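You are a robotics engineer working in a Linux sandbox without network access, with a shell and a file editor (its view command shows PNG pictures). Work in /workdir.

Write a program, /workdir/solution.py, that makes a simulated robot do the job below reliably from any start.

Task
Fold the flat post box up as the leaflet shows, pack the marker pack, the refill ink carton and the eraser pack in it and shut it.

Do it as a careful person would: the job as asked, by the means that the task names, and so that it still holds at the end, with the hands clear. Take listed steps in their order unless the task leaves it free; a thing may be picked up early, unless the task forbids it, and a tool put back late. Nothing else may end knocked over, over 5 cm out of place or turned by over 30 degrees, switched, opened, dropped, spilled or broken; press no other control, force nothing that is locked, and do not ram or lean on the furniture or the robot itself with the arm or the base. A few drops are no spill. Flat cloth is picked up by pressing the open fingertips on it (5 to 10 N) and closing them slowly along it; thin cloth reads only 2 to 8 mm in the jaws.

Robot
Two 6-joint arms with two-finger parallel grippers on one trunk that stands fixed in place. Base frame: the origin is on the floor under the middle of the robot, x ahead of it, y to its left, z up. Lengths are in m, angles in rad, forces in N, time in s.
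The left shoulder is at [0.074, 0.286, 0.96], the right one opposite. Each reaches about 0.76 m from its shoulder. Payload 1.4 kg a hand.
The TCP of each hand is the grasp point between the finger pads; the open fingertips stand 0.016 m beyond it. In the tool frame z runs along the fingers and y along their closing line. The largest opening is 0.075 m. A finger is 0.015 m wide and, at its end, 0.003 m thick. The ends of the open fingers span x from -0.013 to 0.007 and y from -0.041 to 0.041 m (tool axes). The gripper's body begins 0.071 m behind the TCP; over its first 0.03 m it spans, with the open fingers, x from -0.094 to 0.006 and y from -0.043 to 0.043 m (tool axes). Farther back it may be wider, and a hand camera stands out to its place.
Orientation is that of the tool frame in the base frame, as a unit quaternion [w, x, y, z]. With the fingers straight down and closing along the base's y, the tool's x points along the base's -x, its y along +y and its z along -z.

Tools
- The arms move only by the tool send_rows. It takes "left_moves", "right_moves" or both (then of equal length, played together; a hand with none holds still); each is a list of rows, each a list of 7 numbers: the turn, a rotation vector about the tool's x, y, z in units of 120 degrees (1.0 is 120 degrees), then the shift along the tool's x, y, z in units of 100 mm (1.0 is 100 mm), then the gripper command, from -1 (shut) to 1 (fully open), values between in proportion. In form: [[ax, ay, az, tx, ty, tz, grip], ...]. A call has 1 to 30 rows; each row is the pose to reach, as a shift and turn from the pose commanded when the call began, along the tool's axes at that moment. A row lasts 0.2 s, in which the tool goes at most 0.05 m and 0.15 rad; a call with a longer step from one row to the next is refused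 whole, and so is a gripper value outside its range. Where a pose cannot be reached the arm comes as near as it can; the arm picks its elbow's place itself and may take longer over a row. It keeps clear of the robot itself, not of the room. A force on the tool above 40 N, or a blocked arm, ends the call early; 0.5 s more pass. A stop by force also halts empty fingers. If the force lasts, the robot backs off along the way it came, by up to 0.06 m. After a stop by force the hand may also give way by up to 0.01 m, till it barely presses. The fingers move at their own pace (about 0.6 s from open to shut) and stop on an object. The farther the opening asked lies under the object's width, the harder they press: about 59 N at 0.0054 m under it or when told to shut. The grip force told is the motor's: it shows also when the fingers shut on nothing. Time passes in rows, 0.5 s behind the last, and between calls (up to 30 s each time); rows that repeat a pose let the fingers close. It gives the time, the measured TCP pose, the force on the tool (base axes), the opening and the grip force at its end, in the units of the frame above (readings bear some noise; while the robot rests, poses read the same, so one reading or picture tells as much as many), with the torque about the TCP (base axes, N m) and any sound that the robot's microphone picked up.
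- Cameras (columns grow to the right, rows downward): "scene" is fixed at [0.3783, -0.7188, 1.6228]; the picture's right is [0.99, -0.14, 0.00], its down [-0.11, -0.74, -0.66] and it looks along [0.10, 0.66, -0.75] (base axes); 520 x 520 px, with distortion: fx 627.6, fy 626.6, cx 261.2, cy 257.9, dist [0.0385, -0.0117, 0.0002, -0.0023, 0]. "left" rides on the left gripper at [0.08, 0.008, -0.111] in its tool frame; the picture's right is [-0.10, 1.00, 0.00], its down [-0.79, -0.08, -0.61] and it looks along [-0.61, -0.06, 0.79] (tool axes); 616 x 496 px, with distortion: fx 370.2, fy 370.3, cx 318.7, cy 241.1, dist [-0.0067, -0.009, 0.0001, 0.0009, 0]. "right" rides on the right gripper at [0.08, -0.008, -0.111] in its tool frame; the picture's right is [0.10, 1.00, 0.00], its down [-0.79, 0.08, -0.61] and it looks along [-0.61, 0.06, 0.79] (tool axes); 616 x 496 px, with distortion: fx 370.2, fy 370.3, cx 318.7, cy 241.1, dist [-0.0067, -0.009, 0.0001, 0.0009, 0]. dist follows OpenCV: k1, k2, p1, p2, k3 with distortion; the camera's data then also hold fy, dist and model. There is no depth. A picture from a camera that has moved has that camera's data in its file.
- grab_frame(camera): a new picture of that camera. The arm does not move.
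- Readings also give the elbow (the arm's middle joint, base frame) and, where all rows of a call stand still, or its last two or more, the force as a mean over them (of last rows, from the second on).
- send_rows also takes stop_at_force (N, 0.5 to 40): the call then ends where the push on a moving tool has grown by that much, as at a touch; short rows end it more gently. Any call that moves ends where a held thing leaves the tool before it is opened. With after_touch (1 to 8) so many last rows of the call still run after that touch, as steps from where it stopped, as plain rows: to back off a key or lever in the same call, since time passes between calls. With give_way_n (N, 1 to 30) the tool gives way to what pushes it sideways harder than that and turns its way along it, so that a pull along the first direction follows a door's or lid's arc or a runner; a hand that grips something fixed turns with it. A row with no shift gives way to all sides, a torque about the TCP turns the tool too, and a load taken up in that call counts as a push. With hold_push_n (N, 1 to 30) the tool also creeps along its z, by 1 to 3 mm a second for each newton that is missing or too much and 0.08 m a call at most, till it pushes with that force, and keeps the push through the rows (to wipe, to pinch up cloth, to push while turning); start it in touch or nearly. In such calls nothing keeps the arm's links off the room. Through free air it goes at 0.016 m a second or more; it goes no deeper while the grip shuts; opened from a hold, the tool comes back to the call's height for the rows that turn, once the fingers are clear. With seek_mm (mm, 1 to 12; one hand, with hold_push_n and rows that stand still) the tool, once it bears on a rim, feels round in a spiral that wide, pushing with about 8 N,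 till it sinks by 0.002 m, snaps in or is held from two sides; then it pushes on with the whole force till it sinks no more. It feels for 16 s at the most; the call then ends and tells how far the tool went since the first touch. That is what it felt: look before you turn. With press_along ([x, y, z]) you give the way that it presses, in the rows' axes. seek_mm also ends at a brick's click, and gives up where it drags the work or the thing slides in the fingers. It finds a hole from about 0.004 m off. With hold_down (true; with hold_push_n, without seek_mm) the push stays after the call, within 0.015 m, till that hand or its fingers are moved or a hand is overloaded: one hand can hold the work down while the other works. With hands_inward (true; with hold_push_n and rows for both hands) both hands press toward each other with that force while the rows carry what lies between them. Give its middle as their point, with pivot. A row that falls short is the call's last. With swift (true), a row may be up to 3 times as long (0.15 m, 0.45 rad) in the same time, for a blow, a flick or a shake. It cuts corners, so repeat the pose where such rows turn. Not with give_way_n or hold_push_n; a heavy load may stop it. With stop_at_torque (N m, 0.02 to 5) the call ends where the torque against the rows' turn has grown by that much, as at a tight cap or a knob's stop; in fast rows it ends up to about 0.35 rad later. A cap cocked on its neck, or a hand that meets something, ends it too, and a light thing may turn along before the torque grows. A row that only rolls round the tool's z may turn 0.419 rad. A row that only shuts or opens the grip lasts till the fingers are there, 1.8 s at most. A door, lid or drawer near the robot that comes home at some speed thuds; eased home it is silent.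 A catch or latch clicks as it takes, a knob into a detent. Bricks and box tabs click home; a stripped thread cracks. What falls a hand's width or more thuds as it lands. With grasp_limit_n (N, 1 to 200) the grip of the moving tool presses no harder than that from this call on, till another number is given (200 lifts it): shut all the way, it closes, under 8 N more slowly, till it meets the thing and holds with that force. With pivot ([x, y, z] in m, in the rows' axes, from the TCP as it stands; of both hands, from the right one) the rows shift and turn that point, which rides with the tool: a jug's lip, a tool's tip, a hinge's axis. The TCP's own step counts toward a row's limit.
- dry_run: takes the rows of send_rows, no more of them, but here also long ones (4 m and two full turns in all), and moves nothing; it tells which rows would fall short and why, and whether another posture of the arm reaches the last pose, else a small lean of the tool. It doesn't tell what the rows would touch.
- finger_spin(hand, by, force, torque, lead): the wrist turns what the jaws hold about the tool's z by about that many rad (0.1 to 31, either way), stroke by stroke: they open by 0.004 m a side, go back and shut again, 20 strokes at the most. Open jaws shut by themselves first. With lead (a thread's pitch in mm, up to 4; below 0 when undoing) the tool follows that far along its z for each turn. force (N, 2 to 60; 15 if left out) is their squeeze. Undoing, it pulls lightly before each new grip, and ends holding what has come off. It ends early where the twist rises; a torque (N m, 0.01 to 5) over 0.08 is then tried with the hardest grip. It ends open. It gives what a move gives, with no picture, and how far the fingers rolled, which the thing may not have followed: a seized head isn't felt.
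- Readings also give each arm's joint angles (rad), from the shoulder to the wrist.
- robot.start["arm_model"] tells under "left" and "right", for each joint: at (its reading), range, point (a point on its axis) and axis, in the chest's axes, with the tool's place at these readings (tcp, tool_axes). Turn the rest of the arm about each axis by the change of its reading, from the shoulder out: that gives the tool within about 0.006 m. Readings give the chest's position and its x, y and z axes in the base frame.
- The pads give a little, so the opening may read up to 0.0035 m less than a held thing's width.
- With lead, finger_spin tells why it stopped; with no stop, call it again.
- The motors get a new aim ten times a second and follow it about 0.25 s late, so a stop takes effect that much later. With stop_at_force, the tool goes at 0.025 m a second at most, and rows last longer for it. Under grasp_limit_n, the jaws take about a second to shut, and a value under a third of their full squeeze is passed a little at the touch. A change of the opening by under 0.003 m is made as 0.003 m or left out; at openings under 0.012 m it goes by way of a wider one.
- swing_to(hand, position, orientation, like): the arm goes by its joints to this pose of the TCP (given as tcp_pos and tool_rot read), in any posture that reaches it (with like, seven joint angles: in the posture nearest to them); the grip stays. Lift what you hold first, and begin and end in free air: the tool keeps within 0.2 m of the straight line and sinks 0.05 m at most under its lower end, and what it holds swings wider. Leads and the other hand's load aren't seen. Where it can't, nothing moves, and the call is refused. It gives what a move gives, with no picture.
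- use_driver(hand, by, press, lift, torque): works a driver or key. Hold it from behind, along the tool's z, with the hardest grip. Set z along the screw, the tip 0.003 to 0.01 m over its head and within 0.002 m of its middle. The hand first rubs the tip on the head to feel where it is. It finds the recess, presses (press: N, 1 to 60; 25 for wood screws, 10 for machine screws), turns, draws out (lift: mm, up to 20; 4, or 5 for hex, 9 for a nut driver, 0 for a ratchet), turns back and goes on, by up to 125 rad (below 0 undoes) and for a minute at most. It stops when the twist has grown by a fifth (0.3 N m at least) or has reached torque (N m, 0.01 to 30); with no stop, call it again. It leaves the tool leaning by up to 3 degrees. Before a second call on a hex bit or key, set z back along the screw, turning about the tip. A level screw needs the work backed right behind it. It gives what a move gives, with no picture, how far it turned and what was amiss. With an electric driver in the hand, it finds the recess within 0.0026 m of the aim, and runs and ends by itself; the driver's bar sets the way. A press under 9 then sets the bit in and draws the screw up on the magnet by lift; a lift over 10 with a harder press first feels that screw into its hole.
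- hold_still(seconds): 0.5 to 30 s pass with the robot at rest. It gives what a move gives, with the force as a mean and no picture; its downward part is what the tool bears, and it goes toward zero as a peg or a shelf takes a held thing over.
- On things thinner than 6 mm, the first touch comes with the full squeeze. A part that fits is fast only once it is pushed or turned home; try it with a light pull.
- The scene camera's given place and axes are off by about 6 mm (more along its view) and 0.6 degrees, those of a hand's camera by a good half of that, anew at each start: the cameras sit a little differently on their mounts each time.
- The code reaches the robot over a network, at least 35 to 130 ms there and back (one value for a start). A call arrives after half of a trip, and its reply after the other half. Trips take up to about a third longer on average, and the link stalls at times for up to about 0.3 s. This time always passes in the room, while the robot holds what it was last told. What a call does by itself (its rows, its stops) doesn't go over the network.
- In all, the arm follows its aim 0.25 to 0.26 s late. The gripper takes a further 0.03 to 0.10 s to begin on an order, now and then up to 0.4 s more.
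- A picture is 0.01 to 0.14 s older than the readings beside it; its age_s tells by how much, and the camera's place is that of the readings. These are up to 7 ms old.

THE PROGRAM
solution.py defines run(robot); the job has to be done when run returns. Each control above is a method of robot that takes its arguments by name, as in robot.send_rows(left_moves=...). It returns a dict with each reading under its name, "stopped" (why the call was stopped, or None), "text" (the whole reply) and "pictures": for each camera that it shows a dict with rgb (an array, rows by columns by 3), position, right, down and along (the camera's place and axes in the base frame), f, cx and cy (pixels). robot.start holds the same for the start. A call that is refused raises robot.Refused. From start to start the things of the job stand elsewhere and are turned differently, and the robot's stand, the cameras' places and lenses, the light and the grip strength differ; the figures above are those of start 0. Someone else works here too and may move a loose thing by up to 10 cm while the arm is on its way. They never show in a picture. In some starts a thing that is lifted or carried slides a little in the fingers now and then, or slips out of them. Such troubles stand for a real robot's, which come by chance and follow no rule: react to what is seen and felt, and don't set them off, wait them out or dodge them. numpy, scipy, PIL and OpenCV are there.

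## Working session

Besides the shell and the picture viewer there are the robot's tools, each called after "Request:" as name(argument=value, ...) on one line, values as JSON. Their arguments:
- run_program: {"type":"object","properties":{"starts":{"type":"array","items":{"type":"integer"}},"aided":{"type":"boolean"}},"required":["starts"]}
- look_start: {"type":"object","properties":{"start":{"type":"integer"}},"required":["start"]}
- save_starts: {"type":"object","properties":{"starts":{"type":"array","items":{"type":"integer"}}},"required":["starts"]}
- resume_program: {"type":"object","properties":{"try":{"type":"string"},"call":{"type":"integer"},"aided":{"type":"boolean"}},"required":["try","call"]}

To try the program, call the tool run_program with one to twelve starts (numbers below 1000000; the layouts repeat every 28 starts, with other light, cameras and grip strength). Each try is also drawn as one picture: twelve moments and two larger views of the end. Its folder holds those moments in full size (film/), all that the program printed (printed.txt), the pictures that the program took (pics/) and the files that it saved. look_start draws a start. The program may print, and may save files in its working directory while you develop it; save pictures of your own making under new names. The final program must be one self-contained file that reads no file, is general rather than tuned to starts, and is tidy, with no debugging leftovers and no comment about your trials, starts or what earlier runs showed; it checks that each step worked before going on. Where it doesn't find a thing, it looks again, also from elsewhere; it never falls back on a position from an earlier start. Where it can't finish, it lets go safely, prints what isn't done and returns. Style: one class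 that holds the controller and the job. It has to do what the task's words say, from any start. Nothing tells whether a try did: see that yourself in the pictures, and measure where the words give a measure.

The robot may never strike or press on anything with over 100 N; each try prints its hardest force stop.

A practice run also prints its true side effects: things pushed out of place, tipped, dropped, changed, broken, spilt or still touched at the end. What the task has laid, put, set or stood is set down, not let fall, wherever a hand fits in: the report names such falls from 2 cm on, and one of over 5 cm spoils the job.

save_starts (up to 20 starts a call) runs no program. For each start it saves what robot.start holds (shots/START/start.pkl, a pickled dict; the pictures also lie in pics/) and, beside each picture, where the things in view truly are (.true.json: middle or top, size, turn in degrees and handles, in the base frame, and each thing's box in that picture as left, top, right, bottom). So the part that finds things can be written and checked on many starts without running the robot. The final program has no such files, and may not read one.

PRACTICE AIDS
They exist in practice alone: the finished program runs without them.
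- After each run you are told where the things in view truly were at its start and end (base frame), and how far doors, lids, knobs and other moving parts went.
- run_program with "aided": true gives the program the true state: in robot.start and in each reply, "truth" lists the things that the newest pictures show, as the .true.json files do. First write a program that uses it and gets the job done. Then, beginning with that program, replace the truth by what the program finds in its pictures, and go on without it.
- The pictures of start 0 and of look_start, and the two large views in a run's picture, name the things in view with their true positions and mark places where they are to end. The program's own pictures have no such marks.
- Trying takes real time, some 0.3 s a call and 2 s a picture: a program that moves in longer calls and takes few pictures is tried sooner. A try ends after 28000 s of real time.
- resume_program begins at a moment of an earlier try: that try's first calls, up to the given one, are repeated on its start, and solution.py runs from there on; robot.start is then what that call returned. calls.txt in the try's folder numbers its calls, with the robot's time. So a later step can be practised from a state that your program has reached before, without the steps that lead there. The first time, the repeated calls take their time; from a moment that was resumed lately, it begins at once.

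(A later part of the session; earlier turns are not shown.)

```bash
cd /workdir && cat src/c_zplan.py
```

```text
    # ------------------------------------------------------------ choosing how and where

    def ease(self, hand, poses, forces, opening):
        """Room to the joints' limits and to things for tool poses, and the balls of the arm as it
        is and as it is commanded."""
        errors = self.state[ERRORS[hand]]
        poses, offsets = pose(p=(*-errors[6:8], 0)) @ poses, np.radians(errors[:6])
        margin, balls = arm_balls(hand, poses, opening, offsets)
        led_margin, led_balls = arm_balls(hand, led(hand, poses, forces, offsets), opening) if np.any(forces) else (margin, balls)
        room = np.minimum(300 * np.minimum(margin, led_margin) - 10, np.minimum(off_body(balls), off_body(led_balls)))
        balls = balls + (*errors[6:8], 0, 0)
        tips = balls[..., [0, len(FINGER_BALLS)], :]
        ground = np.where(tips[..., 2] < TABLE + 20, self.room(tips)[0], np.inf).min(-1)
        return np.min([room, ground, self.clearance(balls)], 0), np.array([balls, led_balls])

    def leeway(self, way, boxes):
        """How much room an arm has for its strokes, for each pose of the box."""
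        room = 720 - np.linalg.norm((boxes @ way.keys[0][0, :, 3])[:, :2] - (60, 300 * SIDE[way.hand]), axis=1)
        if way.holds:
            points = np.einsum("nij,kj->nki", boxes, [(*point, 1) for point in {hold.point for hold in way.holds}])
            room = np.minimum(room, np.minimum(firmness(OTHER[way.hand], points), self.room(points)[0] - 10).max(1))
        for T, force, opening in zip(*way.keys):
            open_ = room > 0
            room[open_] = np.minimum(room[open_], self.ease(way.hand, boxes[open_] @ T, boxes[open_, :3, :3] @ force, opening)[0])
        return room

    def best_way(self, ways, place, spare=8):
        """The cheapest of the ways that can be done at that place, and a hold for the other hand.
        A hand that holds the blank already keeps its hold."""
        box, rated = on_table(*place), []
        for way in ways:
            if not self.hold or (way.hand != self.helper and self.hold.point in [hold.point for hold in way.holds]):
                ease, balls, push = self.rate(way, box)
                if ease > spare:
                    rated.append((way.cost - min(ease, 50) / 50, len(rated), way, balls.reshape(2, -1, 4), COUNTER * push))
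        standing = self.box_balls(box)
        standing = standing[standing[:, 2] > TABLE + 10]
        for _, _, way, balls, push in sorted(rated):
            if not way.holds:
                return way, None
            holds = [self.hold] if self.hold else way.holds
            poses = box @ np.array([[pose(hold.R, hold.point + z * UP - TIP * hold.R[:, 2]) for z in (0, 70)] for hold in holds])
            ease, helper = self.ease(OTHER[way.hand], poses, np.array([(-UP * hold.force - push, 0 * UP) for hold in holds]), 0)
            leeway = np.min([ease.min(1), self.room(poses[:, 0, :3, 3])[0] - 10, firmness(OTHER[way.hand], poses[:, 0, :3, 3]),
                             gap(helper[0, :, 0], standing) + [0.3 * spare + 2 * hold.point[2] for hold in holds]], 0)
            fit = leeway > spare
            apart = (gap(helper[:, fit, 0], balls[:, None]).T - ARMS_APART).min(1)
            leeway[fit] = np.minimum(leeway[fit], apart)
            i = np.argmax(np.minimum(leeway, 45) - 40 * poses[:, 0, 2, 2] * (leeway > spare))
            if leeway[i] > spare and (not way.sequels or self.sequel(way, box)[1] > spare):
                return way, holds[i]
        return None, None

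    def footing(self, boxes):
        """How far the box stays from the things on the table, and its base from the table's edge."""
        points = self.box_balls(np.eye(4))[::2]
        edge, low, _ = self.room(np.einsum("nij,kj->nki", boxes, points))
        return np.minimum(low.min(1), edge[:, (np.abs(points[:, :2]) < [64, 94]).all(1)].min(1) + 10)

    def approach(self, hand, strokes, height=HOVER, blind=False):
        """Hovers over the start of the strokes and looks. Returns whether the hand got there and
        the box is where it was."""
        hover, place = shifted(next(iter(strokes.values()))[0], UP * height), self.state[PLACE].copy()
        if not (self.travel(hand, hover) and (self.look(hand) or blind)) or np.abs(self.state[PLACE] - place).max() > 30:
            return False
        arrived = self.move({hand: [hover]}, step=6)
        self.settle(hand)
        return arrived

    def carry(self, way, places):
        """Slides the box through these places."""
        hand, strokes = way.hand, way.strokes
        self.park(OTHER[hand])
        if not self.approach(hand, strokes):
            return self.refind()
        T, effort = strokes["hold"][-1]
        T = pose(p=3 * UP * (effort[3] == 0)) @ T
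        self.move({hand: strokes["hold"] + [(T, effort)] + [(inv(self.box) @ on_table(*place) @ T, effort) for place in places[1:]]}, 18)
        self.expect_place(6 - effort[3], places[-1])
        self.move({hand: strokes["release"]}, 18)
        if not self.look(hand):
            self.refind()

    def prepare(self, ways, later=()):
        """Moves the box if it must, sets the helping hand on it and hovers with the working one."""
        sure, spare = False, 8
        for _ in range(9):
            way, hold = self.best_way(ways, self.state[PLACE], spare)
            if self.hold and not way:
                self.hands_off()
                continue
            if not way:
                spare = self.relocate(ways, later) / 2
                continue
            self.log("way", way.name, way.hand, next(iter(way.strokes.values()))[0][0][:3, 2], *([np.array(hold.point[:2]), hold.R[:, 2]] if hold and not self.hold else []))
            if not self.hold:
                self.park(way.hand if hold else OTHER[way.hand])
            if hold and not self.hold and self.approach(OTHER[way.hand], holding(*hold), 65, sure):
                self.helper, self.hold = OTHER[way.hand], hold
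                self.move({self.helper: holding(*hold)["hold"]}, PACE["hold"])
                self.expect_place()
            if hold is self.hold and self.approach(way.hand, way.strokes, blind=sure):
                return way
            self.refind()
            sure, spare = True, spare + 8 * sure
        raise RuntimeError("could not bring the box within reach")

    def work(self, hand, path, step=12.0):
        """Moves one hand while the other, if it holds the blank, leans against its push."""
        paths = {hand: path}
        if self.hold:
            T = inv(self.box) @ self.true_pose(self.helper, self.joints[self.helper])
            paths[self.helper] = [(T, aim(T[:3, :3], UP, self.hold.shut, -UP * self.hold.force - push[1:4] * [COUNTER, COUNTER, 0])[1])
                                  for _, push in path]
        return self.move(paths, step)

    def let_go(self):
        """Takes the helping hand off the blank."""
        if self.hold:
            path = holding(*self.hold)["release"]
            self.move({self.helper: path}, 14, self.true_pose(self.helper, self.joints[self.helper]) @ inv(path[0][0]))
            self.helper = self.hold = None
            self.expect_place()

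    def perform(self, hand, strokes):
        """Runs the strokes from the hover and leaves the hand in free air. Returns whether all went well."""
        through, gain = self.move({hand: [shifted(next(iter(strokes.values()))[0], 6 * UP)]}), 1.0
        for key, path in strokes.items():
            if key in ("push", "rock", "prise"):
                path = [self.bearing_down(hand, waypoint, gain) for waypoint in path]
            through = through and (self.bend(hand, path) if key == "bend" else self.work(hand, path, PACE.get(key, 12)))
            # The jaws' motor bears half of a push on one finger, and tells it without the friction of the arm.
            felt = 2 * self.reading[hand + "_grip_force"]
            through = through and {"grip": self.opening(hand) > 0.8, "push": felt > 1.2, "rock": felt > 1.2}.get(key, True)
            self.tell(key, hand, cam=hand)
            if not through:
                self.retreat(hand)
                break
            if key == "push":
                gain = np.clip(PRISE / felt, 0.8, 1.25)
        self.settle(hand)
        return through

    def fingertips(self, hand):
        return apply(self.tool(hand), TIP * UP)

    def retreat(self, hand, rise=60):
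        """Stops pushing, lets go and rises from wherever the hand is."""
        here = self.tool(hand), self.effort[hand]
        self.work(hand, [shifted(here, UP * height, max(self.opening(hand), 30)) for height in (1, 2, 4, rise)])

    def relocate(self, ways, later, away=False):
        """Moves the box to a place where one of the ways can be done, and the later ones too if
        possible, or else to a place from which it gets there with another grip. Returns the room there."""
        steps = np.indices(2 * MOST_STEPS + 1).reshape(3, -1).T - MOST_STEPS
        places = self.state[PLACE] + steps * STEP
        boxes, (handles, turning) = on_table(*places.T), self.handles()
        footing = np.where(turning | (steps[:, 2] == 0), self.footing(boxes), -np.inf)
        free = footing > min(footing[len(steps) // 2] - 3, 12)
        grips = np.zeros((len(steps), len(handles)), "i1")
        for i, handle in enumerate(handles):
            grips[free, i] = np.clip(self.leeway(handle, boxes[free]), 0, 50)

        def room_from(start):
            """The room that each handle has on the straight way to each place."""
            cells = np.rint(np.linspace(start + 0 * steps, steps, 12)).astype(int) + MOST_STEPS
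            return grips[np.ravel_multi_index(cells.T, 2 * MOST_STEPS + 1)].min(1)

        steps, places, boxes, footing = (values[footing > 15] for values in (steps, places, boxes, footing))
        room = room_from(0)
        direct = room.max(1)
        leeways = [np.array([self.leeway(way, boxes) for way in options]) for options in [ways, *later]]
        for spare in (16, 8, 3):
            cost = np.linalg.norm(steps, axis=1) / 16 - np.minimum(footing, 40) / 40 + (direct < 12)
            cost += 3 * away * (np.abs(steps).max(1) < 3)
            for i, (options, leeway) in enumerate(zip([ways, *later], leeways)):
                costs = np.array([[way.cost] for way in options]) + 2 - np.minimum(leeway, 50) / 25
                cost += np.where(leeway > spare, costs, 2.5 if i else np.inf).min(0) * 0.7 ** i
            for n in range(min(150, np.isfinite(cost).sum())):
                best = cost.argmin()
                via = np.minimum(direct, room_from(steps[best]).max(1))
                stop = best if direct[best] >= 12 else np.minimum(via, footing).argmax()
                if via[stop] >= 12 and self.best_way(ways, places[best], spare)[0]:
                    handle = handles[np.argmax(np.where(room[stop] >= 12, room[stop] / 25 - [h.cost for h in handles], -9))]
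                    self.log("carry to", places[stop].round(), handle.hand, spare, n, places[best].round() if stop != best else "")
                    if steps[stop].any():
                        self.carry(handle, np.linspace(self.state[PLACE], places[stop], 12))
                    return spare
                cost += 0.5 * (np.abs(steps - steps[best]).max(1) < 3)
                cost[best] = np.inf
        raise RuntimeError("found no place where the arms reach the " + ways[0].name)

    def rate(self, way, box):
        """The room that a way has, the balls of the arm along it, and its hardest level push."""
        keys, forces, opening = way.keys
        forces = forces @ box[:3, :3].T
        ease, balls = self.ease(way.hand, box @ keys, forces, opening)
        return ease.min(), balls, forces[np.hypot(*forces.T[:2]).argmax()] * [1, 1, 0]

    def sequel(self, way, box):
        """The best of a way's sequels, and the room that it has."""
        T, effort = sum(way.strokes.values(), [])[-1]
        first = self.ease(way.hand, box @ T, box[:3, :3] @ effort[1:4], effort[0])[1]
        rooms = []
        for sequel in way.sequels:
            ease, balls, _ = self.rate(sequel, box)
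            rooms.append(min(ease, 40, *gap(balls, first[:, None]).min(1) - ARMS_APART))
        best = np.argmax([room - sequel.cost * (room > 20) for room, sequel in zip(rooms, way.sequels)])
        return way.sequels[best], rooms[best]

    def handles(self):
        """The ways to take hold of the box to slide it, and whether they can turn it too."""
        holds = grip_holds([(0, 91.5 * s, 25) for which, s in SIDE.items() if self.angle(which + " side") > 70], 0)
        holds += grip_holds([(-58, 0, 28)], 0, 90) * (self.clicks >= 2)
        presses = press_holds([(30, 0)], 8)[::7]
        return [way_of("base", hand, holding(*hold), 3 * hold.R[2, 2]) for hand in SIDE for hold in holds or presses], bool(holds)

    def hands_off(self):
        """The hands leave in the reverse order of their coming, so that neither is in the other's way."""
        if self.hold:
            self.park(OTHER[self.helper])
            self.let_go()

    def bend(self, hand, path, most=75.0):
        """Follows a path against a stiff crease. Returns whether there was no stop."""
        return all(self.work(hand, [point], 8) and self.insist(hand, 4 if point is path[-1] else 2 * point[1][1:].any(), most)
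                   for point in path)

    def bearing_down(self, hand, waypoint, gain):
        """An arm that pushes away from its shoulder tends to rise, and so has to press down more."""
        T, effort = waypoint
        out = unit((T[:3, 3] - apply(inv(self.box), (60, 300 * SIDE[hand], 0)))[:2])
        return T, np.r_[effort[0], gain * (effort[1:4] - 0.45 * max(effort[1:3] @ out, 0) * UP), gain * effort[4:]]
```

```bash
cd /workdir && cat src/d_fold.py src/e_pack.py
```

```text
    # ------------------------------------------------------------ folding

    def flat_ways(self, name):
        """Ways to raise a side, the front or the back. An edge that lies on the table is prised up first."""
        ways, last = [], LAST.get(name, name)
        for along in {"front": (-20, 20), "back": (-40, 0, 40)}.get(name, (-30, 0, 30)):
            hinge, axis, out, length = hinge_line(name, along)
            flat = apply(self.panel(last), hinge + out * length)[2] < (11 if name in LAST else 18)
            depths = {"front": (50, 70, 90), "back": (45, 65)}.get(name, (125, 150))
            holds = press_holds([hinge + axis * a - out * depth for a in (-20, 0, 20) for depth in depths], 22)
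            holds = holds * (not self.packed) + SIDE_GRIPS * (name in LAST)
            for heading, pitch in product(np.degrees(np.arctan2(axis[1], axis[0])) + [0, 180], (8, 24, 40)):
                R, strokes = stance(heading, pitch), prising(name, along, stance(heading)) if flat else {}
                if name not in LAST:
                    strokes.update(list(bending(name, along, R, 50 if flat else self.angle(name)).items())[int(flat):])
                elif not flat:
                    strokes = (lifting if name == "back" else erecting)(along, R, *self.chain(last))
                elif pitch != 24:
                    continue
                ways += [way_of(name, hand, strokes, abs(pitch - 20) / 100 + abs(along) / 200, holds) for hand in SIDE]
        return ways

    def ear_ways(self, name):
        which, end, _ = name.split()
        holds = press_holds(list(product((85, 150, 205) if end == "front" else (-85, -145), (-60, 0, 60))), 10)
        return [way_of(name, hand, swinging(which, end, stance(heading, pitch)), pitch / 50, holds)
                for hand in SIDE for heading in (0, 180) for pitch in (0, 15)]

    def fold_ear(self, way):
        self.fold(way, [PANELS[way.name][0], way.name], (85, 85), (85, 35), (85, -15))

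    def shut_ways(self):
        ways = []
        for hand, along in product(SIDE, (-40, 0, 40)):
            tucks = [way_of("flap", OTHER[hand], tucking(along + aside, stance(heading, pitch)), pitch / 5 + abs(aside) / 2)
                     for aside, heading, pitch in product((-15, 0, 15), (90, -90), (0, 15, 30))]
            ways += [way_of("lid", hand, shutting(along, stance(heading, pitch), self.angle("back"), self.angle("lid")),
                            pitch / 100 + abs(along) / 40, RIM_PRESSES, tucks) for heading, pitch in product((90, -90), (0, 25))]
        return ways

    def roll_ways(self, name):
        now, ways = (self.angle("front"), self.angle("top") + self.angle("inner")), []
        holds = press_holds(list(product((8, 28), (-30, 0, 30))), 20) + [self.hold] * bool(self.hold)
        for hand, side in product(SIDE, (-1, 1)):
            presses = [way_of("top", OTHER[hand], pressing(-60 * side, rot(V, -inward) @ rot(U, lean * side) @ stance(heading)),
                              abs(inward - 8) / 3 + lean / 8)
                       for heading, inward, lean in product(range(0, 360, 45), (0, 12, 25), (0, 20, 40)) if not (lean and heading % 90)]
            ways += [way_of(name, hand, rolling(22 * side, stance(heading, pitch), *now), pitch / 200, holds, presses)
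                     for heading, pitch in product((90, -90), (0, 20, 40))]
        return ways

    def roll(self, way):
        """One hand doubles the front wall over the ears and keeps it so; the other presses its tabs home."""
        hand, squeeze = way.hand, way.strokes["squeeze"]
        self.clicks = 0
        over = self.bend(hand, way.strokes["bend"], 50) and self.work(hand, way.strokes["roll"], 8)
        self.extra[hand] *= 0
        self.tell("roll", hand, cam=hand)
        for lower in (0, 5, 8):
            if over and self.opening(hand) > 12 and self.fingertips(hand)[0] > -70:
                self.work(hand, [(pose(p=-lower * UP) @ T, effort) for T, effort in squeeze], 8)
                self.tell("squeeze", hand, cam=hand)
        if np.abs(self.fingertips(hand)[::2] - (-58, 16)).max() < 18:
            self.let_go()
            for shift in (0, 3, -4, 6, -8):
                if self.clicks < 2 and 5 < self.opening(hand) < 14:
                    self.press_tabs(way, shift)
        self.retreat(hand, 75)
        self.settle(hand)
        if self.clicks >= 2:
            self.expect_folds(1, front=89.5, top=84, inner=95)
            self.expect_place()
            self.look(hand)
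        else:
            outcomes = (52, 40, 55), (52, 10, 15), (89, 80, 98)
            self.refind(*(dict(zip(("front", "top", "inner"), angles)) for angles in outcomes))

    def shut(self):
        """One hand brings the lid over; the other holds the box, then tucks the flap in."""
        for _ in range(6):
            self.fold_lid()
            way = self.prepare(self.shut_ways())
            self.log(self.n, "== shut")
            tuck = self.bring_lid_over(way.hand, way.strokes) and self.catch_flap(way)
            self.move({way.hand: way.strokes["leave"]}, 9)
            home = bool(tuck) and self.tuck_flap(way, tuck)
            outcomes = (88, 96, 84), *product((55, 25), (35, 55), (60, 10))
            self.refind(*(dict(zip(("back", "lid", "flap"), angles)) for angles in outcomes[not home:]))
            if home and self.chain("lid").sum() > 165 and not any(self.spot(name, self.picture) for name in GOODS):
                return
        raise RuntimeError("the lid does not stay shut")

    def chain(self, name):
        """The angles of the hinges that carry a panel."""
        return self.state[FOLDS][CARRIED[NAMES.index(name)]]

    def wing_ways(self, name):
        holds = BASE_PRESSES * (not self.packed) + FRONT_GRIPS
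        return [way_of(name, hand, pulling(name, 5, stance(flip, pitch), *self.chain(name)), pitch / 100, holds)
                for hand, flip, pitch in product(SIDE, (0, 180), (5, 22, 38))]

    def fold_wing(self, way):
        self.fold(way, ["back", "lid", way.name], (8, 12, 88), (8, 12, 25))

    def repeat(self, names, ways_for, act, done):
        """Works on these things till each is done. Each further try prefers another way and is judged
        more leniently, and after three tries the box is moved."""
        tried, last = {name: [] for name in names}, None
        while todo := [name for name in names if not done(name, 2 * max(len(tried[name]) - 1, 0))]:
            if max(len(tried[name]) for name in todo) >= 9:
                raise RuntimeError("failed with the " + " and the ".join(todo))
            options = [[way._replace(cost=way.cost + tried[name].count(i) / 2) for i, way in enumerate(ways_for(name))]
                       for name in todo]
            if last in todo and len(tried[last]) % 3 == 0:
                self.hands_off()
                self.relocate(options[todo.index(last)], (), away=True)
            way = self.prepare(sum(options, []), options if len(todo) > 1 else ())
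            last = way.name
            tried[last] += [i for ways in options for i, option in enumerate(ways) if option is way]
            self.log(self.n, "==", way.name)
            act(way)
        self.guesses = ()

    def beyond(self, least, hinge=None):
        return lambda name, slack: self.angle(hinge or name) > least - slack

    def fold_walls(self):
        self.repeat([which + " side" for which in SIDE], self.flat_ways, self.fold_side, self.beyond(80))
        self.repeat([name for name in NAMES if "ear" in name], self.ear_ways, self.fold_ear, self.beyond(76))
        self.repeat(["front"], self.flat_ways, self.fold_end, self.beyond(35))
        self.repeat(["inner"], self.roll_ways, self.roll, lambda *_: self.clicks >= 2)

    def fold_lid(self):
        self.repeat(["back"], self.flat_ways, self.fold_end, self.beyond(42, "flap"))
        self.repeat([which + " wing" for which in SIDE], self.wing_ways, self.fold_wing, self.beyond(84))

    def bring_lid_over(self, hand, strokes):
        self.work(hand, strokes["enter"] + strokes["raise"], 8)
        for point in strokes["bend"]:
            self.work(hand, [point], 8)
            self.insist(hand, 2, 30)
        self.reading = self.robot.hold_still(seconds=6)
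        self.tell("half", hand, self.helper)
        self.extra[hand] *= 0
        return self.work(hand, strokes["slide"], 6)

    def tuck_flap(self, way, tuck):
        """Returns whether the fingers end up on a lid that is down."""
        hand, strokes, T = tuck.hand, tuck.strokes, way.strokes["fence"][-1][0]
        self.move({way.hand: way.strokes["fence"]}, 9)
        self.helper, self.hold = way.hand, Hold(tuple(apply(T, TIP * UP)), T[:3, :3], 18, OPEN, OPEN)
        self.tell("fence", way.hand, hand)
        for point in strokes["bend"]:
            self.work(hand, [point], 5)
            self.insist(hand, 2, 25, VERTICAL)
            self.tell("tuck", hand)
        self.extra[hand] *= 0
        self.work(hand, strokes["hop"], 8)
        self.tell("hop", hand)
        self.work(hand, strokes["press"], 5)
        self.insist(hand, 2, 20, VERTICAL)
        self.tell("home", hand)
        home = 38 < self.fingertips(hand)[2] < 62
        self.reading = self.robot.hold_still(seconds=20 if home else 0.5)
        self.work(hand, strokes["release"])
        self.settle(hand)
        return home

    def fold(self, way, hinges, *outcomes):
        """Does a step and looks which outcome it had, if any; the first one is the wanted one."""
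        through = self.perform(way.hand, way.strokes)
        self.inspect(way.hand, hinges[-1], *(dict(zip(hinges, angles)) for angles in (*outcomes, ())[::1 if through else -1]))
        if not through:
            self.hands_off()

    def fold_side(self, way):
        ears = [name for name in HINGES if PANELS[name][0] == way.name]
        self.fold(way, [*ears, way.name], (-15, -15, 80), (0, 0, 35))

    def fold_end(self, way):
        hinges = [hinge for hinge in HINGES if carries(hinge, LAST[way.name])]
        if "prise" in way.strokes:
            way.strokes["release"] = [shifted(way.strokes["prise"][-1], height * UP) for height in (0, 50)]
            self.fold(way, hinges, (10, 10, 5), (35, 25, 5))
        else:
            self.fold(way, hinges, (45, 15, 8) if way.name == "front" else (8, 10, 50), self.chain(hinges[-1]) + 10)

    def press_tabs(self, way, shift):
        """The inner half of the wall can sink into its slots whenever the jaws that hold it ease off."""
        hand, presser = way.hand, OTHER[way.hand]
        # The jaws have the wall in their middle, and so tell where it is.
        self.expect_place(4, self.state[PLACE] + self.box[:3, 0] * (self.fingertips(hand)[0] + 58))
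        self.expect_folds(4, front=89, top=72, inner=108, **{f"{which} {part}": 89 for which in SIDE for part in ("side", "front ear")})
        strokes = self.sequel(way, self.box)[0].strokes
        if not self.approach(presser, strokes, 35, blind=True):
            return
        frame = self.box @ pose(p=shift * U)
        self.move({presser: strokes["land"]}, 6, frame)
        self.tell("land", presser, cam=hand)
        for waypoint in strokes["press"]:
            if self.clicks < 2 and self.fingertips(presser)[2] > 36 and self.move({presser: [waypoint]}, 6, frame):
                self.set_jaws(hand, 13)
                self.tell("seat", presser, hand, cam=hand)
                if self.clicks < 2:
                    self.set_jaws(hand, 0)
        self.move({presser: [shifted((self.tool(presser), self.effort[presser]), height * UP) for height in (3, 55)]})
        self.settle(presser)

    def catch_flap(self, way):
        """The hand that held the box takes the lid over by its flap. Returns the way in which it does."""
        self.tell("slid", way.hand, self.helper)
        self.let_go()
        u, _, z = self.fingertips(way.hand)
        self.expect_place(3)
        self.expect_folds(3, back=85, lid=95 - np.degrees(np.arctan2(z - 53, 66 - u)), flap=(self.angle("flap"), 6))
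        tuck = self.sequel(way, self.box)[0]
        if not self.approach(tuck.hand, tuck.strokes, 25, blind=True):
            return None
        self.move({tuck.hand: tuck.strokes["touch"]}, 6, self.box @ pose(p=flap_spot(*self.chain("flap")) - flap_spot(*AJAR)))
        self.tell("touch", tuck.hand)
        self.move({tuck.hand: tuck.strokes["catch"]}, 4)
        self.tell("catch", tuck.hand)
        return tuck


    # ------------------------------------------------------------ packing

    def best_pick(self, name, hand, pitch):
        """The strokes that pick one of the goods up with the least lean, and the room that they have."""
        frame, now, rated = self.lying(self.goods[name]), self.box @ self.tool(hand), []
        for heading, lean in product((0, 180), (0, -8, 8, -16, 16)):
            strokes = picking(name, stance(heading, pitch, lean))
            poses = frame @ [strokes[key][0][0] for key in ("grip", "lift", "view")]
            room = 300 * solve(hand, poses, np.radians(self.state[ERRORS[hand]][:6]))[1].min() - 10
            rated.append((min(room, 20) - abs(lean) / 2 + 3 * poses[0, :3, 0] @ now[:3, 0], room, strokes))
        return max(rated, key=itemgetter(0))[1:]

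    def pack_ways(self, name):
        rooms = {(hand, pitch): self.best_pick(name, hand, pitch)[0] for hand, pitch in product(SIDE, (8, 22, 38))}
        return [way_of(name, hand, placing(name, stance(heading, pitch)), pitch / 50)
                for (hand, pitch), heading in product(rooms, (90, -90)) if rooms[hand, pitch] >= min(12, max(rooms.values()))]

    def pick(self, name, hand, pitch):
        """Follows one of the goods till it lies right under the hand, and lifts it."""
        for _ in range(4):
            place = self.goods[name]
            view = self.best_pick(name, hand, pitch)[1]["view"][0]
            if not self.travel(hand, view, self.lying(place)) or not self.spot(name, self.grab(hand)):
                return False
            if np.hypot(*(self.goods[name] - place)[:2]) < 7:
                break
        strokes, frame = self.best_pick(name, hand, pitch)[1], self.lying(self.goods[name])
        reached = self.move({hand: strokes["reach"]}, 8, frame)
        self.limit_grip(hand, GRIP_FORCE)
        self.tell("reach %s" % apply(inv(frame) @ self.box, self.fingertips(hand)), cam=hand)
        self.load = apply(inv(strokes["grip"][0][0]), CORNERS * np.add(GOODS[name], 10) - 5 * UP)[np.array(FACES)]
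        return reached and self.move({hand: strokes["grip"] + strokes["lift"]}, 12, frame) and self.holds(name, hand)

    def holds(self, name, hand):
        return GOODS[name][2] - 6 < self.opening(hand) < GOODS[name][1] + 4

    def inside(self, name):
        """Whether one of the goods lies in the box and leaves room for the wings and the flap."""
        corners = apply(inv(self.box) @ self.lying(self.goods[name]), CORNERS * GOODS[name])
        return (np.abs(corners[:, :2] - (5, 0)) < (62, 95)).all()

    def pack(self, way):
        name, hand, strokes = way[:3]
        held = self.pick(name, hand, np.degrees(np.arccos(-strokes["lower"][0][0][2, 2])))
        if held:
            for height in (40, 60, 50):
                if self.approach(hand, strokes, height):
                    break
                self.look("scene")
            held = self.holds(name, hand) and self.move({hand: strokes["lower"]}, 7) and self.holds(name, hand)
            self.tell("lower", hand, cam=hand)
            self.move({hand: strokes["release"]}, 9)
        else:
            self.retreat(hand)
        self.load = ()
        self.settle(hand)
        self.limit_grip(hand)
        if not held:
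            return self.seek(name)
        self.refind()
        self.packed = {good for good in self.packed | {name} if not self.spot(good, self.picture) or self.inside(good)}

    def pack_goods(self):
        for name in [*GOODS] * 3:
            if name not in self.packed:
                self.hands_off()
                self.seek(name)
                self.repeat([name], self.pack_ways, self.pack, lambda good, _: good in self.packed)

    # ------------------------------------------------------------ the job

    def stand_clear(self):
        for hand in SIDE:
            if hand != self.helper and self.fingertips(hand)[2] < 55:
                self.retreat(hand)
        self.hands_off()
        for hand in [*SIDE] * 2:
            self.park(hand)

    def run(self):
        steps = {"finding the flat box": self.survey, "folding the walls": self.fold_walls,
                 "folding the lid's flap and wings": self.fold_lid, "packing the goods": self.pack_goods,
                 "shutting the box": self.shut}
        try:
            for what in list(steps):
                steps[what]()
                del steps[what]
            print("The box is folded, packed and shut.")
        except (RuntimeError, self.robot.Refused) as trouble:
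            print(f"Stopped: {trouble}. Not done: {', '.join(steps)}.")
        finally:
            self.stand_clear()


def run(robot):
    BoxPacker(robot).run()
```

```bash
cd /workdir && cat dev/mk.sh dev/x.py dev/y.py dev/z.py dev/dbg.py dev/mockall.sh dev/lg.py dev/ed.py
```

```text
cd /workdir; cat src/*.py dev/dbg.py dev/$1 dev/tail.py > solution.py
def run(robot):
    b=begin(robot)
    if b.n: Dev.survey=lambda s:0
    b.run()
def run(robot):
    b=begin(robot); h=OTHER[b.helper]; tips=b.fingertips(h)
    name='back' if tips[0]>150 else 'front' if tips[0]<-100 else 'left side' if tips[1]>0 else 'right side'
    along=round(tips[1] if name in LAST else tips[0],-1); hinge,axis,out,length=hinge_line(name,along)
    R=max([stance(np.degrees(np.arctan2(axis[1],axis[0]))+f) for f in(0,180)],key=lambda R:R[:,0]@b.tool(h)[:3,0])
    def at(inside, height, push, down, pitch=0, swivel=8, lean=11):
        Q = rot(UP, swivel * np.sign(np.cross(R[:, 0], out)[2])) @ rot(axis, -lean) @ R @ rot(V, -pitch)
        heel = hinge * [1, 1, 0] + out * (length - inside) + UP * (height + max(0, (HEEL - TOE) * Q[2, 0]))
        return aim(Q, heel - 22 * Q[:, 1] * np.sign(Q[:, 1] @ out), 44, -push * out - down * UP, heel, HEEL)
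    J=forward(h,b.motor_angles(h,b.box@at(0,0,0,0)[0]))[1][:3]; B=b.box[:3,:3]@np.array([-out,axis,UP]).T; b.log(name,along,'C',(B.T@J/STIFFNESS@J.T@B).ravel())
    def go(tag,path,step=12): b.work(h,path,step); b.told={k:v for k,v in b.ta.items() if not carries(k,LAST.get(name,name))}; b.tell(tag,h,cam=h)
    for seq in ([(-7,0,0,4),(12,0,7,5),(20,0,11,9)],[(-7,0,0,4),(12,0,7,5),(26,0,9,12)],[(-7,0,0,4),(12,0,7,5),(15,0,9,9)]):
        b.log('TRY')
        b.work(h,[at(-7,30,0,0),at(-7,5,0,0)]); b.settle(h)
        for p in seq: go(str(p[2:]),[at(*p)])
        if b.reading[h+'_grip_force']>1.5: go('rock',[at(*p,26)],5); go('under',[at(p[0]+3,*p[1:],26,-10,24)],5); b.work(h,[at(0,0,0,6,26),at(-12,0,0,2,26)],8)
        b.retreat(h,40); b.work(h,[at(-12,55,0,0)],8); b.settle(h); b.expect_place(5); b.expect(name,spread=8); b.look(h)
class Enough(Exception): pass
def run(robot):
    b=begin(robot); b.quiet=False; f=Dev.fold_lid; c=[]
    def g(s):
        c.append(1)
        if len(c)>TRIES: raise Enough()
        f(s)
    Dev.fold_lid=g
    b.shut(); b.log('SHUT'); b.stand_clear(); b.tell('gone')
TRIES=1

import pickle, copy, glob, time
np.set_printoptions(precision=1, suppress=True, linewidth=200)
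TN={'inner wall':'inner','wall top':'top','front wall':'front','back wall':'back','left lid wing':'left wing','right lid wing':'right wing','lid flap':'flap'}
SH=lambda n:''.join(w[0] for w in n.split()) if ' ' in n else n
def true_state(truth):
    T={TN.get(t['name'][14:],t['name'][14:]):t for t in truth if t['name'].startswith('flat post box')}; ang={k:t['now'] for k,t in T.items() if k in HINGES}
    if '' not in T: return None,ang
    b=T['']; PP=panel_poses([ang.get(h,0) for h in HINGES]); A=[[0,0,1.4]]; Q=[np.array(b['centre'])*1000]
    for k in ang:
        if 'ear' not in k and 'wing' not in k and all(h in ang for h in HINGES if carries(h,k)): A.append(apply(PP[NAMES.index(k)],PANELS[k][1])); Q.append(np.array(T[k]['pivot'])*1000)
    A,Q=np.array(A),np.array(Q); a,q=A-A.mean(0),Q-Q.mean(0); y=np.radians(b['yaw']+90)
    yaw=np.degrees(np.arctan2((a[:,0]*q[:,1]-a[:,1]*q[:,0]).sum()+3000*np.sin(y),(a[:,:2]*q[:,:2]).sum()+3000*np.cos(y))); p=Q.mean(0)-rot(UP,yaw)@A.mean(0); ang['tilt']=b['tilt']
    return np.array([p[0],p[1],yaw]),ang
class Tap:
    """counts calls, keeps the truth"""
    def __init__(s,robot,b): s.r=robot; s.b=b; s.start=robot.start; s.Refused=getattr(robot,'Refused',KeyError)
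    def __getattr__(s,k):
        def f(**a):
            r=getattr(s.r,k)(**a); s.b.n+=1; s.b.took(r)
            ex=[l[:110] for l in r.get('text','').split('\n') if l and (not l.startswith(('left','right','chest','time:')) or 'reach' in l) and 'stops so far' not in l]
            if r.get('stopped') and not ex: ex=[str(r['stopped'])[:100]]
            if k_ok(k) and ex: s.b.log('  ##',s.b.n,ex)
            return r
        k_ok=lambda k:k!='grab_frame'
        return f
class Dev(BoxPacker):
    wordy=False; picture=None; load=(); guesses=(); clicks=0; told={}; cheat=False; quiet=False
    def __init__(s,robot):
        s.n=0; s.tp=None; s.ta={}; s.truth=None; s.f=open('log.txt','w'); s.rec=open('rec.pkl','wb'); s.sf=open('state.pkl','wb'); st=robot.start
        if st['time']>0.5:
            s.robot=Tap(robot,s); s.reading=st
            for f in sorted(glob.glob('/workdir/runs/*/state.pkl'))[::-1]:
                S=[x for x in loadall(f) if 'q' in x and abs(x['time']-st['time'])<8 and max(np.abs(s.read_joints(h)-x['q'][h]).max() for h in SIDE)<.006]
                if S: x=min(S[::-1],key=lambda x:round(abs(x['time']-st['time']),1)); s.__dict__.update(x['vars']); s.n=len([l for l in open(f[:-9]+'calls.txt') if float(l.split()[1])<=st['time']+.01]) if 'pictures' in st else s.n; s.log('resumed',f[14:-10],s.n); s.upgrade(); break
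            else: raise Exception('NO STATE')
        else: BoxPacker.__init__(s,Tap(robot,s))
        s.took(st)
    def upgrade(s):
        if 'extra' not in s.__dict__: s.extra={h:np.zeros(6) for h in SIDE}
        if s.hold is None: s.helper=None
        elif isinstance(s.hold[0],str): s.helper,s.hold=s.hold[0],Hold((*s.hold[1],CARD),s.hold[2],20,0)
    def vars(s): return {k:v for k,v in s.__dict__.items() if k not in('robot','reading','f','rec','sf','truth','picture')}
    def mark(s): pickle.dump(dict(time=s.reading['time'],q={h:s.read_joints(h) for h in SIDE},vars=s.vars()),s.sf); s.sf.flush()
    def log(s,*a): print(*a,file=s.f,flush=True)
    def took(s,r):
        if r.get('truth'):
            s.truth=r['truth']; p,a=true_state(r['truth']); s.ta.update(a); s.fresh=a
            if p is not None: s.tp=p
    def play(s,tracks):
        r=BoxPacker.play(s,tracks); s.mark(); return r
    def grab(s,camera):
        p=BoxPacker.grab(s,camera); q=dict(p); q['rgb']=cv2.imencode('.png',p['rgb'])[1]
        pickle.dump(dict(n=s.n,pic=q,truth=s.truth,vars=s.vars(),reading={k:v for k,v in s.reading.items() if k not in('pictures','arm_model','truth')}),s.rec); s.rec.flush(); return p
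    def spot(s,k,p):
        ok=BoxPacker.spot(s,k,p); t=[t for t in s.truth or [] if t['name']==k]; o=[]
        if t:
            P=np.r_[np.array(t[0]['centre'][:2])*1000,t[0]['yaw']]; q=apply(inv(on_table(*s.tp)),np.array(t[0]['centre'])*1000)
            if ok: e=s.goods[k]-P; e[2]=wrap(2*e[2])/2; o=[e.round()]
            if np.abs(q).max()<120: o+=['in',q.round(),round(wrap(2*(P[2]-s.tp[2]-90))/2),t[0].get('tilt')]
        s.log(s.n,'spot',k[:6],p['camera'][0],*([] if ok else ['FAILED']),*o); return ok
    def refind(s,*g): s.log(s.n,'REFIND'); BoxPacker.refind(s,*g)
    def look(s,camera,*g):
        sd0=np.sqrt(np.diag(s.doubt))[FOLDS]+[9*bool(g and h in g[0]) for h in HINGES]; s.match=0; ok=BoxPacker.look(s,camera,*g); p=s.picture; sd=np.sqrt(np.diag(s.doubt))[FOLDS]; fr=getattr(s,'fresh',{})
        e=s.state[PLACE]-s.tp if s.tp is not None else s.state[PLACE].copy(); e[2]=wrap(e[2])
        txt=' '.join('%s=%.0f%s%s'%(SH(h),s.angle(h),'?' if d>4 else '','(%.0f)'%fr[h] if h in fr else '') for h,d0,d in zip(HINGES,sd0,sd) if d0>4 or abs(s.angle(h)-fr.get(h,s.angle(h)))>5)
        if not s.quiet or not ok or txt or np.abs(e).max()>5 or s.match<.6: s.log(s.n,'look',p['camera'][0],'%.2f'%s.match,'' if ok else 'FAILED',e.round(),txt)
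        if s.cheat:
            for h in HINGES:
                if h in fr and abs(s.angle(h)-fr[h])>4: s.expect(h,fr[h],1)
            if np.abs(e).max()>4: s.expect_place(1,s.tp)
        s.mark(); return ok
    def tell(s,tag='',*hands,cam='scene'):
        if not isinstance(tag,str) and not s.wordy: return
        if cam: s.grab(cam)
        o=[]
        for h in hands: o+=[h[0],apply(inv(on_table(*s.tp))@s.box@s.tool(h),[0,0,TIP]),'F',(np.array(s.reading[h+'_force'])@s.box[:3,:3]).round().astype(int),'w%.0f/%.0fN'%(s.opening(h),s.reading[h+'_grip_force'])]
        s.log(s.n,tag,*o,s.tp.round(),' '.join('%s=%.0f'%(SH(k),v) for k,v in s.ta.items() if abs(v-s.told.get(k,0))>1.5)); s.told=dict(s.ta)
def loadall(f):
    out=[]; f=open(f,'rb')
    while 1:
        try: out.append(pickle.load(f))
        except Exception: return out
def begin(robot):
    b=Dev(robot); b.quiet=True
    global print
    print=lambda *a,**k: builtins.print(*a,**k) if k else b.log(*a)
    return b
def stage(b,names,ways,do):
    names=list(names)
    while names:
        W=[ways(n) for n in names]; name,hand,st=b.prepare(sum(W,[]),W); b.log(b.n,'==',name); do(name,hand,st); names.remove(name)
def steps(b,h,tag,path,cam='scene',each=False):
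    for p in ([[w] for w in path] if each else [path]): b.move({h:p}); b.tell(tag,h,cam=cam)
import builtins, traceback
Hold.__module__='builtins'; builtins.Hold=Hold
cd /workdir; export OMP_NUM_THREADS=1 OPENBLAS_NUM_THREADS=1
echo ${@:-$(seq 0 27)} | tr ' ' '\n' | xargs -P2 -I{} sh -c 'python dev/mock.py {} > /tmp/mock/{}.out 2>&1'
for n in ${@:-$(seq 0 27)}; do echo -n "$n: c$(grep -c carry /tmp/mock/$n/log.txt) $(grep -E 'Stopped|CRASH|Error' /tmp/mock/$n.out | cut -c1-250 | sed 's/Not done.*//') $(grep -c 'at limit' /tmp/mock/$n.out | sed 's/^0$//')| "; done
"""lg.py RUN [from [to]] : condensed log"""
import sys,glob,re
for f in sorted(glob.glob('/workdir/runs/%s/log.txt'%sys.argv[1].replace(':','_start'))):
    a,z=[*map(int,sys.argv[2:]),9999][:2] if sys.argv[2:] else (0,9999); n=0; out='\n### '+f.split('/')[-2]; said=set()
    for l in open(f):
        l=re.sub(r'\[ ','[',re.sub(r' +',' ',l.strip())); l=re.sub(r'\. ?\]',']',l); l=l.replace('. ',' ').replace('-0 ','0 ')
        m=re.match(r'(?:## )?(\d+) ',l); n=int(m[1]) if m else n
        if not a<=n<=z: continue
        if ' look ' in l:
            head,_,rest=l.partition(']'); bad=[]
            for x in rest.split():
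                k=re.match(r'(\w+)=(-?\d+)\??(?:\((-?\d+)\))?',x)
                if k[3] and abs(int(k[2])-int(k[3]))>5 and (k[1],int(k[3])//4) not in said: bad.append(x); said.add((k[1],int(k[3])//4))
            e=max(abs(float(v)) for v in head.split('[')[1].split())
            if bad or 'FAIL' in l or e>14: out+=' <'+head.replace(' look','')+'] '+' '.join(bad)+'>'
        elif l.startswith('way'): out+='\n'+re.sub(r' (l|r)(eft|ight) \[',r' \1[',l[4:]).replace('0.','.')
        elif '==' in l: out+=' @%d'%n
        elif l.startswith('##'): out+=' #'+re.sub(r'hand out of reach, approached as far as the arm can: row \d+ \(row \d+: the |stopped in row \d+ |; the comm.*|; sh.*|\[\'|\'\]','',l[2:])
        elif ' F [' in l:
            l=re.sub(r' F \[[^\]]*\]','',l); l=re.sub(r'(\d)\.\d',r'\1',l); l=re.sub(r' \[\d{3} [^\]]*\]','',l)
            if re.match(r'\d+ (grip|enter|swing|release|pull|stand|raise|turn) ',l): l=re.sub(r' [lr] \[.*?\]','',l) if 'grip' in l else re.sub(r' [lr] \[.*N','',l)
            out+=' |'+l.split(' ',1)[1]
        else: out+=('\n' if l[0] in 'cSCT' else ' ')+l
    print(out)
def sub(f,*pairs):
    f='/workdir/'+f; s=open(f).read()
    for a,b in zip(pairs[::2],pairs[1::2]):
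        assert a in s,(f,a); s=s.replace(a,b)
    open(f,'w').write(s)
def put(f,text):
    """replaces (or appends) the functions/methods defined in text"""
    import re
    f='/workdir/'+f; s=open(f).read(); text=text.strip('\n')+'\n'; ind=re.match(' *',text).group()
    for part in re.split(r'(?m)^(?=%sdef )'%ind,text)[1:]:
        name=re.match(r' *def (\w+)',part).group(1); part=part.rstrip('\n')+'\n'; gap='\n' if ind else '\n\n'
        m=re.search(r'(?m)^%sdef %s\(.*\n(?:\n*%s .*\n)*'%(ind,name,ind),s)
        s=s[:m.start()]+part+s[m.end():] if m else s.rstrip('\n')+'\n'+gap+part+gap
    open(f,'w').write(s)
def drop(f,*names):
    import re
    f='/workdir/'+f; s=open(f).read()
    for name in names:
        m=re.search(r'(?m)^( *)def %s\(.*\n(?:\n*\1 .*\n)*\n*'%name,s); s=s[:m.start()]+s[m.end():]
    open(f,'w').write(s)
```

```bash
cd /workdir && cp -r src bak/src10 && cat dev/mock.py dev/tail.py dev/lib.py | head -150
```

```text
"""mock.py start | mock.py run call : kinematic stand-in; catches crashes, long rows and reach problems offline"""
import sys,os,json,pickle,glob
exec(compile(open('/workdir/solution.py').read(),'solution.py','exec'))
B=[]; _begin=begin
def begin(r): B.append(_begin(r)); return B[0]
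class Mock:
    class Refused(Exception): pass
    def __init__(s,n):
        s.start=pickle.load(open(f'/workdir/shots/{n%28}/start.pkl','rb')); s.start['truth']=list({t['name']:t for c in ERRORS for t in json.load(open(f'/workdir/shots/{n%28}/pics/000_{c}.true.json'))['things']}.values())
        s.T={h:forward(h,np.delete(s.start[h+'_joint angles'],2))[0] for h in SIDE}; s.g={h:.075 for h in SIDE}; s.n=0; s.rows=0
    def state(s):
        r={k:v for k,v in s.start.items() if k not in('arm_model','truth','pictures')}; s.n+=1; r['stopped']=None; r['text']=''; r['heard']='click'*2*any(abs(g-.013)<1e-4 for g in s.g.values())
        for h in SIDE: r[h+'_grip_force']=4.5; r[h+'_gripper_width']=s.g[h]; r[h+'_joint angles']=list(np.insert(B[0].joints[h] if B and B[0].effort[h][1:].any() else solve(h,s.T[h])[0],2,0))
        return r
    def send_rows(s,**k):
        s.lim=k.get('grasp_limit_n',getattr(s,'lim',200))
        for h in SIDE:
            T0=s.T[h]; bad=None
            for row in k.get(h+'_moves',[]):
                T=T0@pose(rot(row[:3],120),np.array(row[3:6])*100); D=inv(s.T[h])@T
                if np.linalg.norm(D[:3,3])>50 or np.linalg.norm(turn_of(D))>8.59: raise s.Refused('long row')
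                if solve(h,T)[1]<0.01: bad=solve(h,T)[0].round(2).tolist()
                s.T[h]=T; s.g[h]=max((row[6]+1)*.0375,.008)
            if bad: print('call',s.n+1,h,'at limit',bad)
        s.rows+=max(len(k.get(h+'_moves',[])) for h in SIDE)
        g=gap(*[arm_balls(h,s.T[h],s.g[h]*1000)[1] for h in SIDE])
        if g<15: print('call',s.n+1,'arms gap',round(g))
        return s.state()
    def hold_still(s,seconds): return s.state()
def mock_survey(b):
    p=dict(b.reading['pictures']['scene'],camera='scene'); P=[(p,b.unhidden(p,b.camera_pose(p)))]; H=[dict(b.reading['pictures'][h],camera=h,joints=b.read_joints(h),opening=75) for h in SIDE]
    b.expect_place(1,b.tp); b.map_table(*b.top_view(P+[(p,b.unhidden(p,b.camera_pose(p))) for p in H]),b.top_view(P)[1])
    m=[t for t in b.truth if t['name'] in('marker pack','eraser pack')]; c=np.array([t['centre'][:2] for t in m])*1000; d=c[1]-c[0]
    if np.hypot(*b.tray[:2]-c.mean(0))>40:
        b.tray=np.r_[c.mean(0),np.degrees(np.arctan2(d[1],d[0]))]; t=distance_from(stamp([rectangle(*TRAY)],b.tray)>0); tall=distance_from((b.ground[...,2]==0)&(t>60)); b.ground[...,1:]=np.dstack([np.minimum(t,tall),tall]); b.log('mock tray')
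def mock_spot(b,k,p):
    if b.angle('lid')>80: return False
    t=[t for t in b.truth if t['name']==k][0]; b.goods[k]=np.r_[np.array(t['centre'][:2])*1000,t['yaw']]; return True
Dev.survey=mock_survey; Dev.spot=mock_spot; Dev.holds=Dev.inside=lambda *a:True
def mock_look(b,camera,*g):
    if g: b.expect_folds(0,**g[0])
    b.doubt[:17]=0; b.doubt[:,:17]=0
    for h in HINGES:
        if b.angle(h)==25: b.expect(h,35,0)
    return True
Dev.look=mock_look; Dev.grab=lambda *a:None; Dev.tell=lambda *a,**k:None; Dev.mark=lambda s:pickle.dumps({k:v for k,v in s.vars().items() if k!='ground'}); Dev.calibrate=lambda *a:None
if __name__=='__main__':
    d='/tmp/mock/'+sys.argv[1]; os.makedirs(d,exist_ok=True); os.chdir(d)
    if len(sys.argv)>2:
        f=glob.glob('/workdir/runs/%s*/state.pkl'%sys.argv[1])[0]; m=Mock(int(f.split('start')[1].split('/')[0])); S=[x for x in loadall(f) if x['vars']['n']<=int(sys.argv[2])][-1]
        m.T={h:forward(h,S['q'][h])[0] for h in SIDE}; m.start=dict(m.state(),time=S['time'],truth=m.start['truth']); m.n=S['vars']['n']
    else: m=Mock(int(sys.argv[1]))
    run(m); pickle.dump(B[0].vars(),open('end.pkl','wb')); builtins.print(open('log.txt').read()[-1500:],'mock ok',m.n,'calls',m.rows/5,'s')

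_run=run
def run(robot):
    try: _run(robot)
    except Exception as e:
        with open('log.txt','a') as f: print('CRASH',repr(e)[:300],[(t.name,t.lineno) for t in traceback.extract_tb(e.__traceback__)][-5:],file=f)
"""offline helpers: loads src/*.py and dbg.py"""
import glob,pickle,sys,os,json,time
for _f in sorted(glob.glob('/workdir/src/*.py')): pass
exec(''.join(open(f).read() for f in sorted(glob.glob('/workdir/src/*.py'))))
exec(open('/workdir/dev/dbg.py').read())
class Still:
    def __init__(s,n): s.start=pickle.load(open(f'/workdir/shots/{n%28}/start.pkl','rb'))
def overlay(b,p,scale=1):
    im=p['rgb'].copy(); C=b.camera_pose(p); m=b.unhidden(p,C); im[m==0]//=2; im=cv2.resize(im,None,fx=scale,fy=scale,interpolation=cv2.INTER_CUBIC)
    for x in project(p,C,visible_cuts(b.box@panel_poses(b.state[FOLDS]),C[:3,3])[0]):
        x=((x+.5)*scale-1).round().astype(int)
        if 0<=x[0]<im.shape[1]-1 and 0<=x[1]<im.shape[0]-1: im[x[1]:x[1]+2,x[0]:x[0]+2]=(255,0,255)
    return im
def tile(ims,n=2,size=(616,496)):
    ims=[cv2.resize(i,size,interpolation=cv2.INTER_AREA) for i in ims]; n=min(n,len(ims))
    while len(ims)%n: ims.append(ims[0]*0)
    cv2.imwrite('/workdir/v/a.png',np.vstack([np.hstack(ims[i:i+n]) for i in range(0,len(ims),n)])[...,::-1])
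if os.path.exists('/workdir/v/a.png'): os.remove('/workdir/v/a.png')
def state(run,n=9999):
    x=[x for x in loadall(sorted(glob.glob('/workdir/runs/%s*/state.pkl'%run))[-1]) if x['vars']['n']<=n][-1]
    b=BoxPacker.__new__(BoxPacker); b.__dict__.update(x['vars']); b.log=print; return b
```

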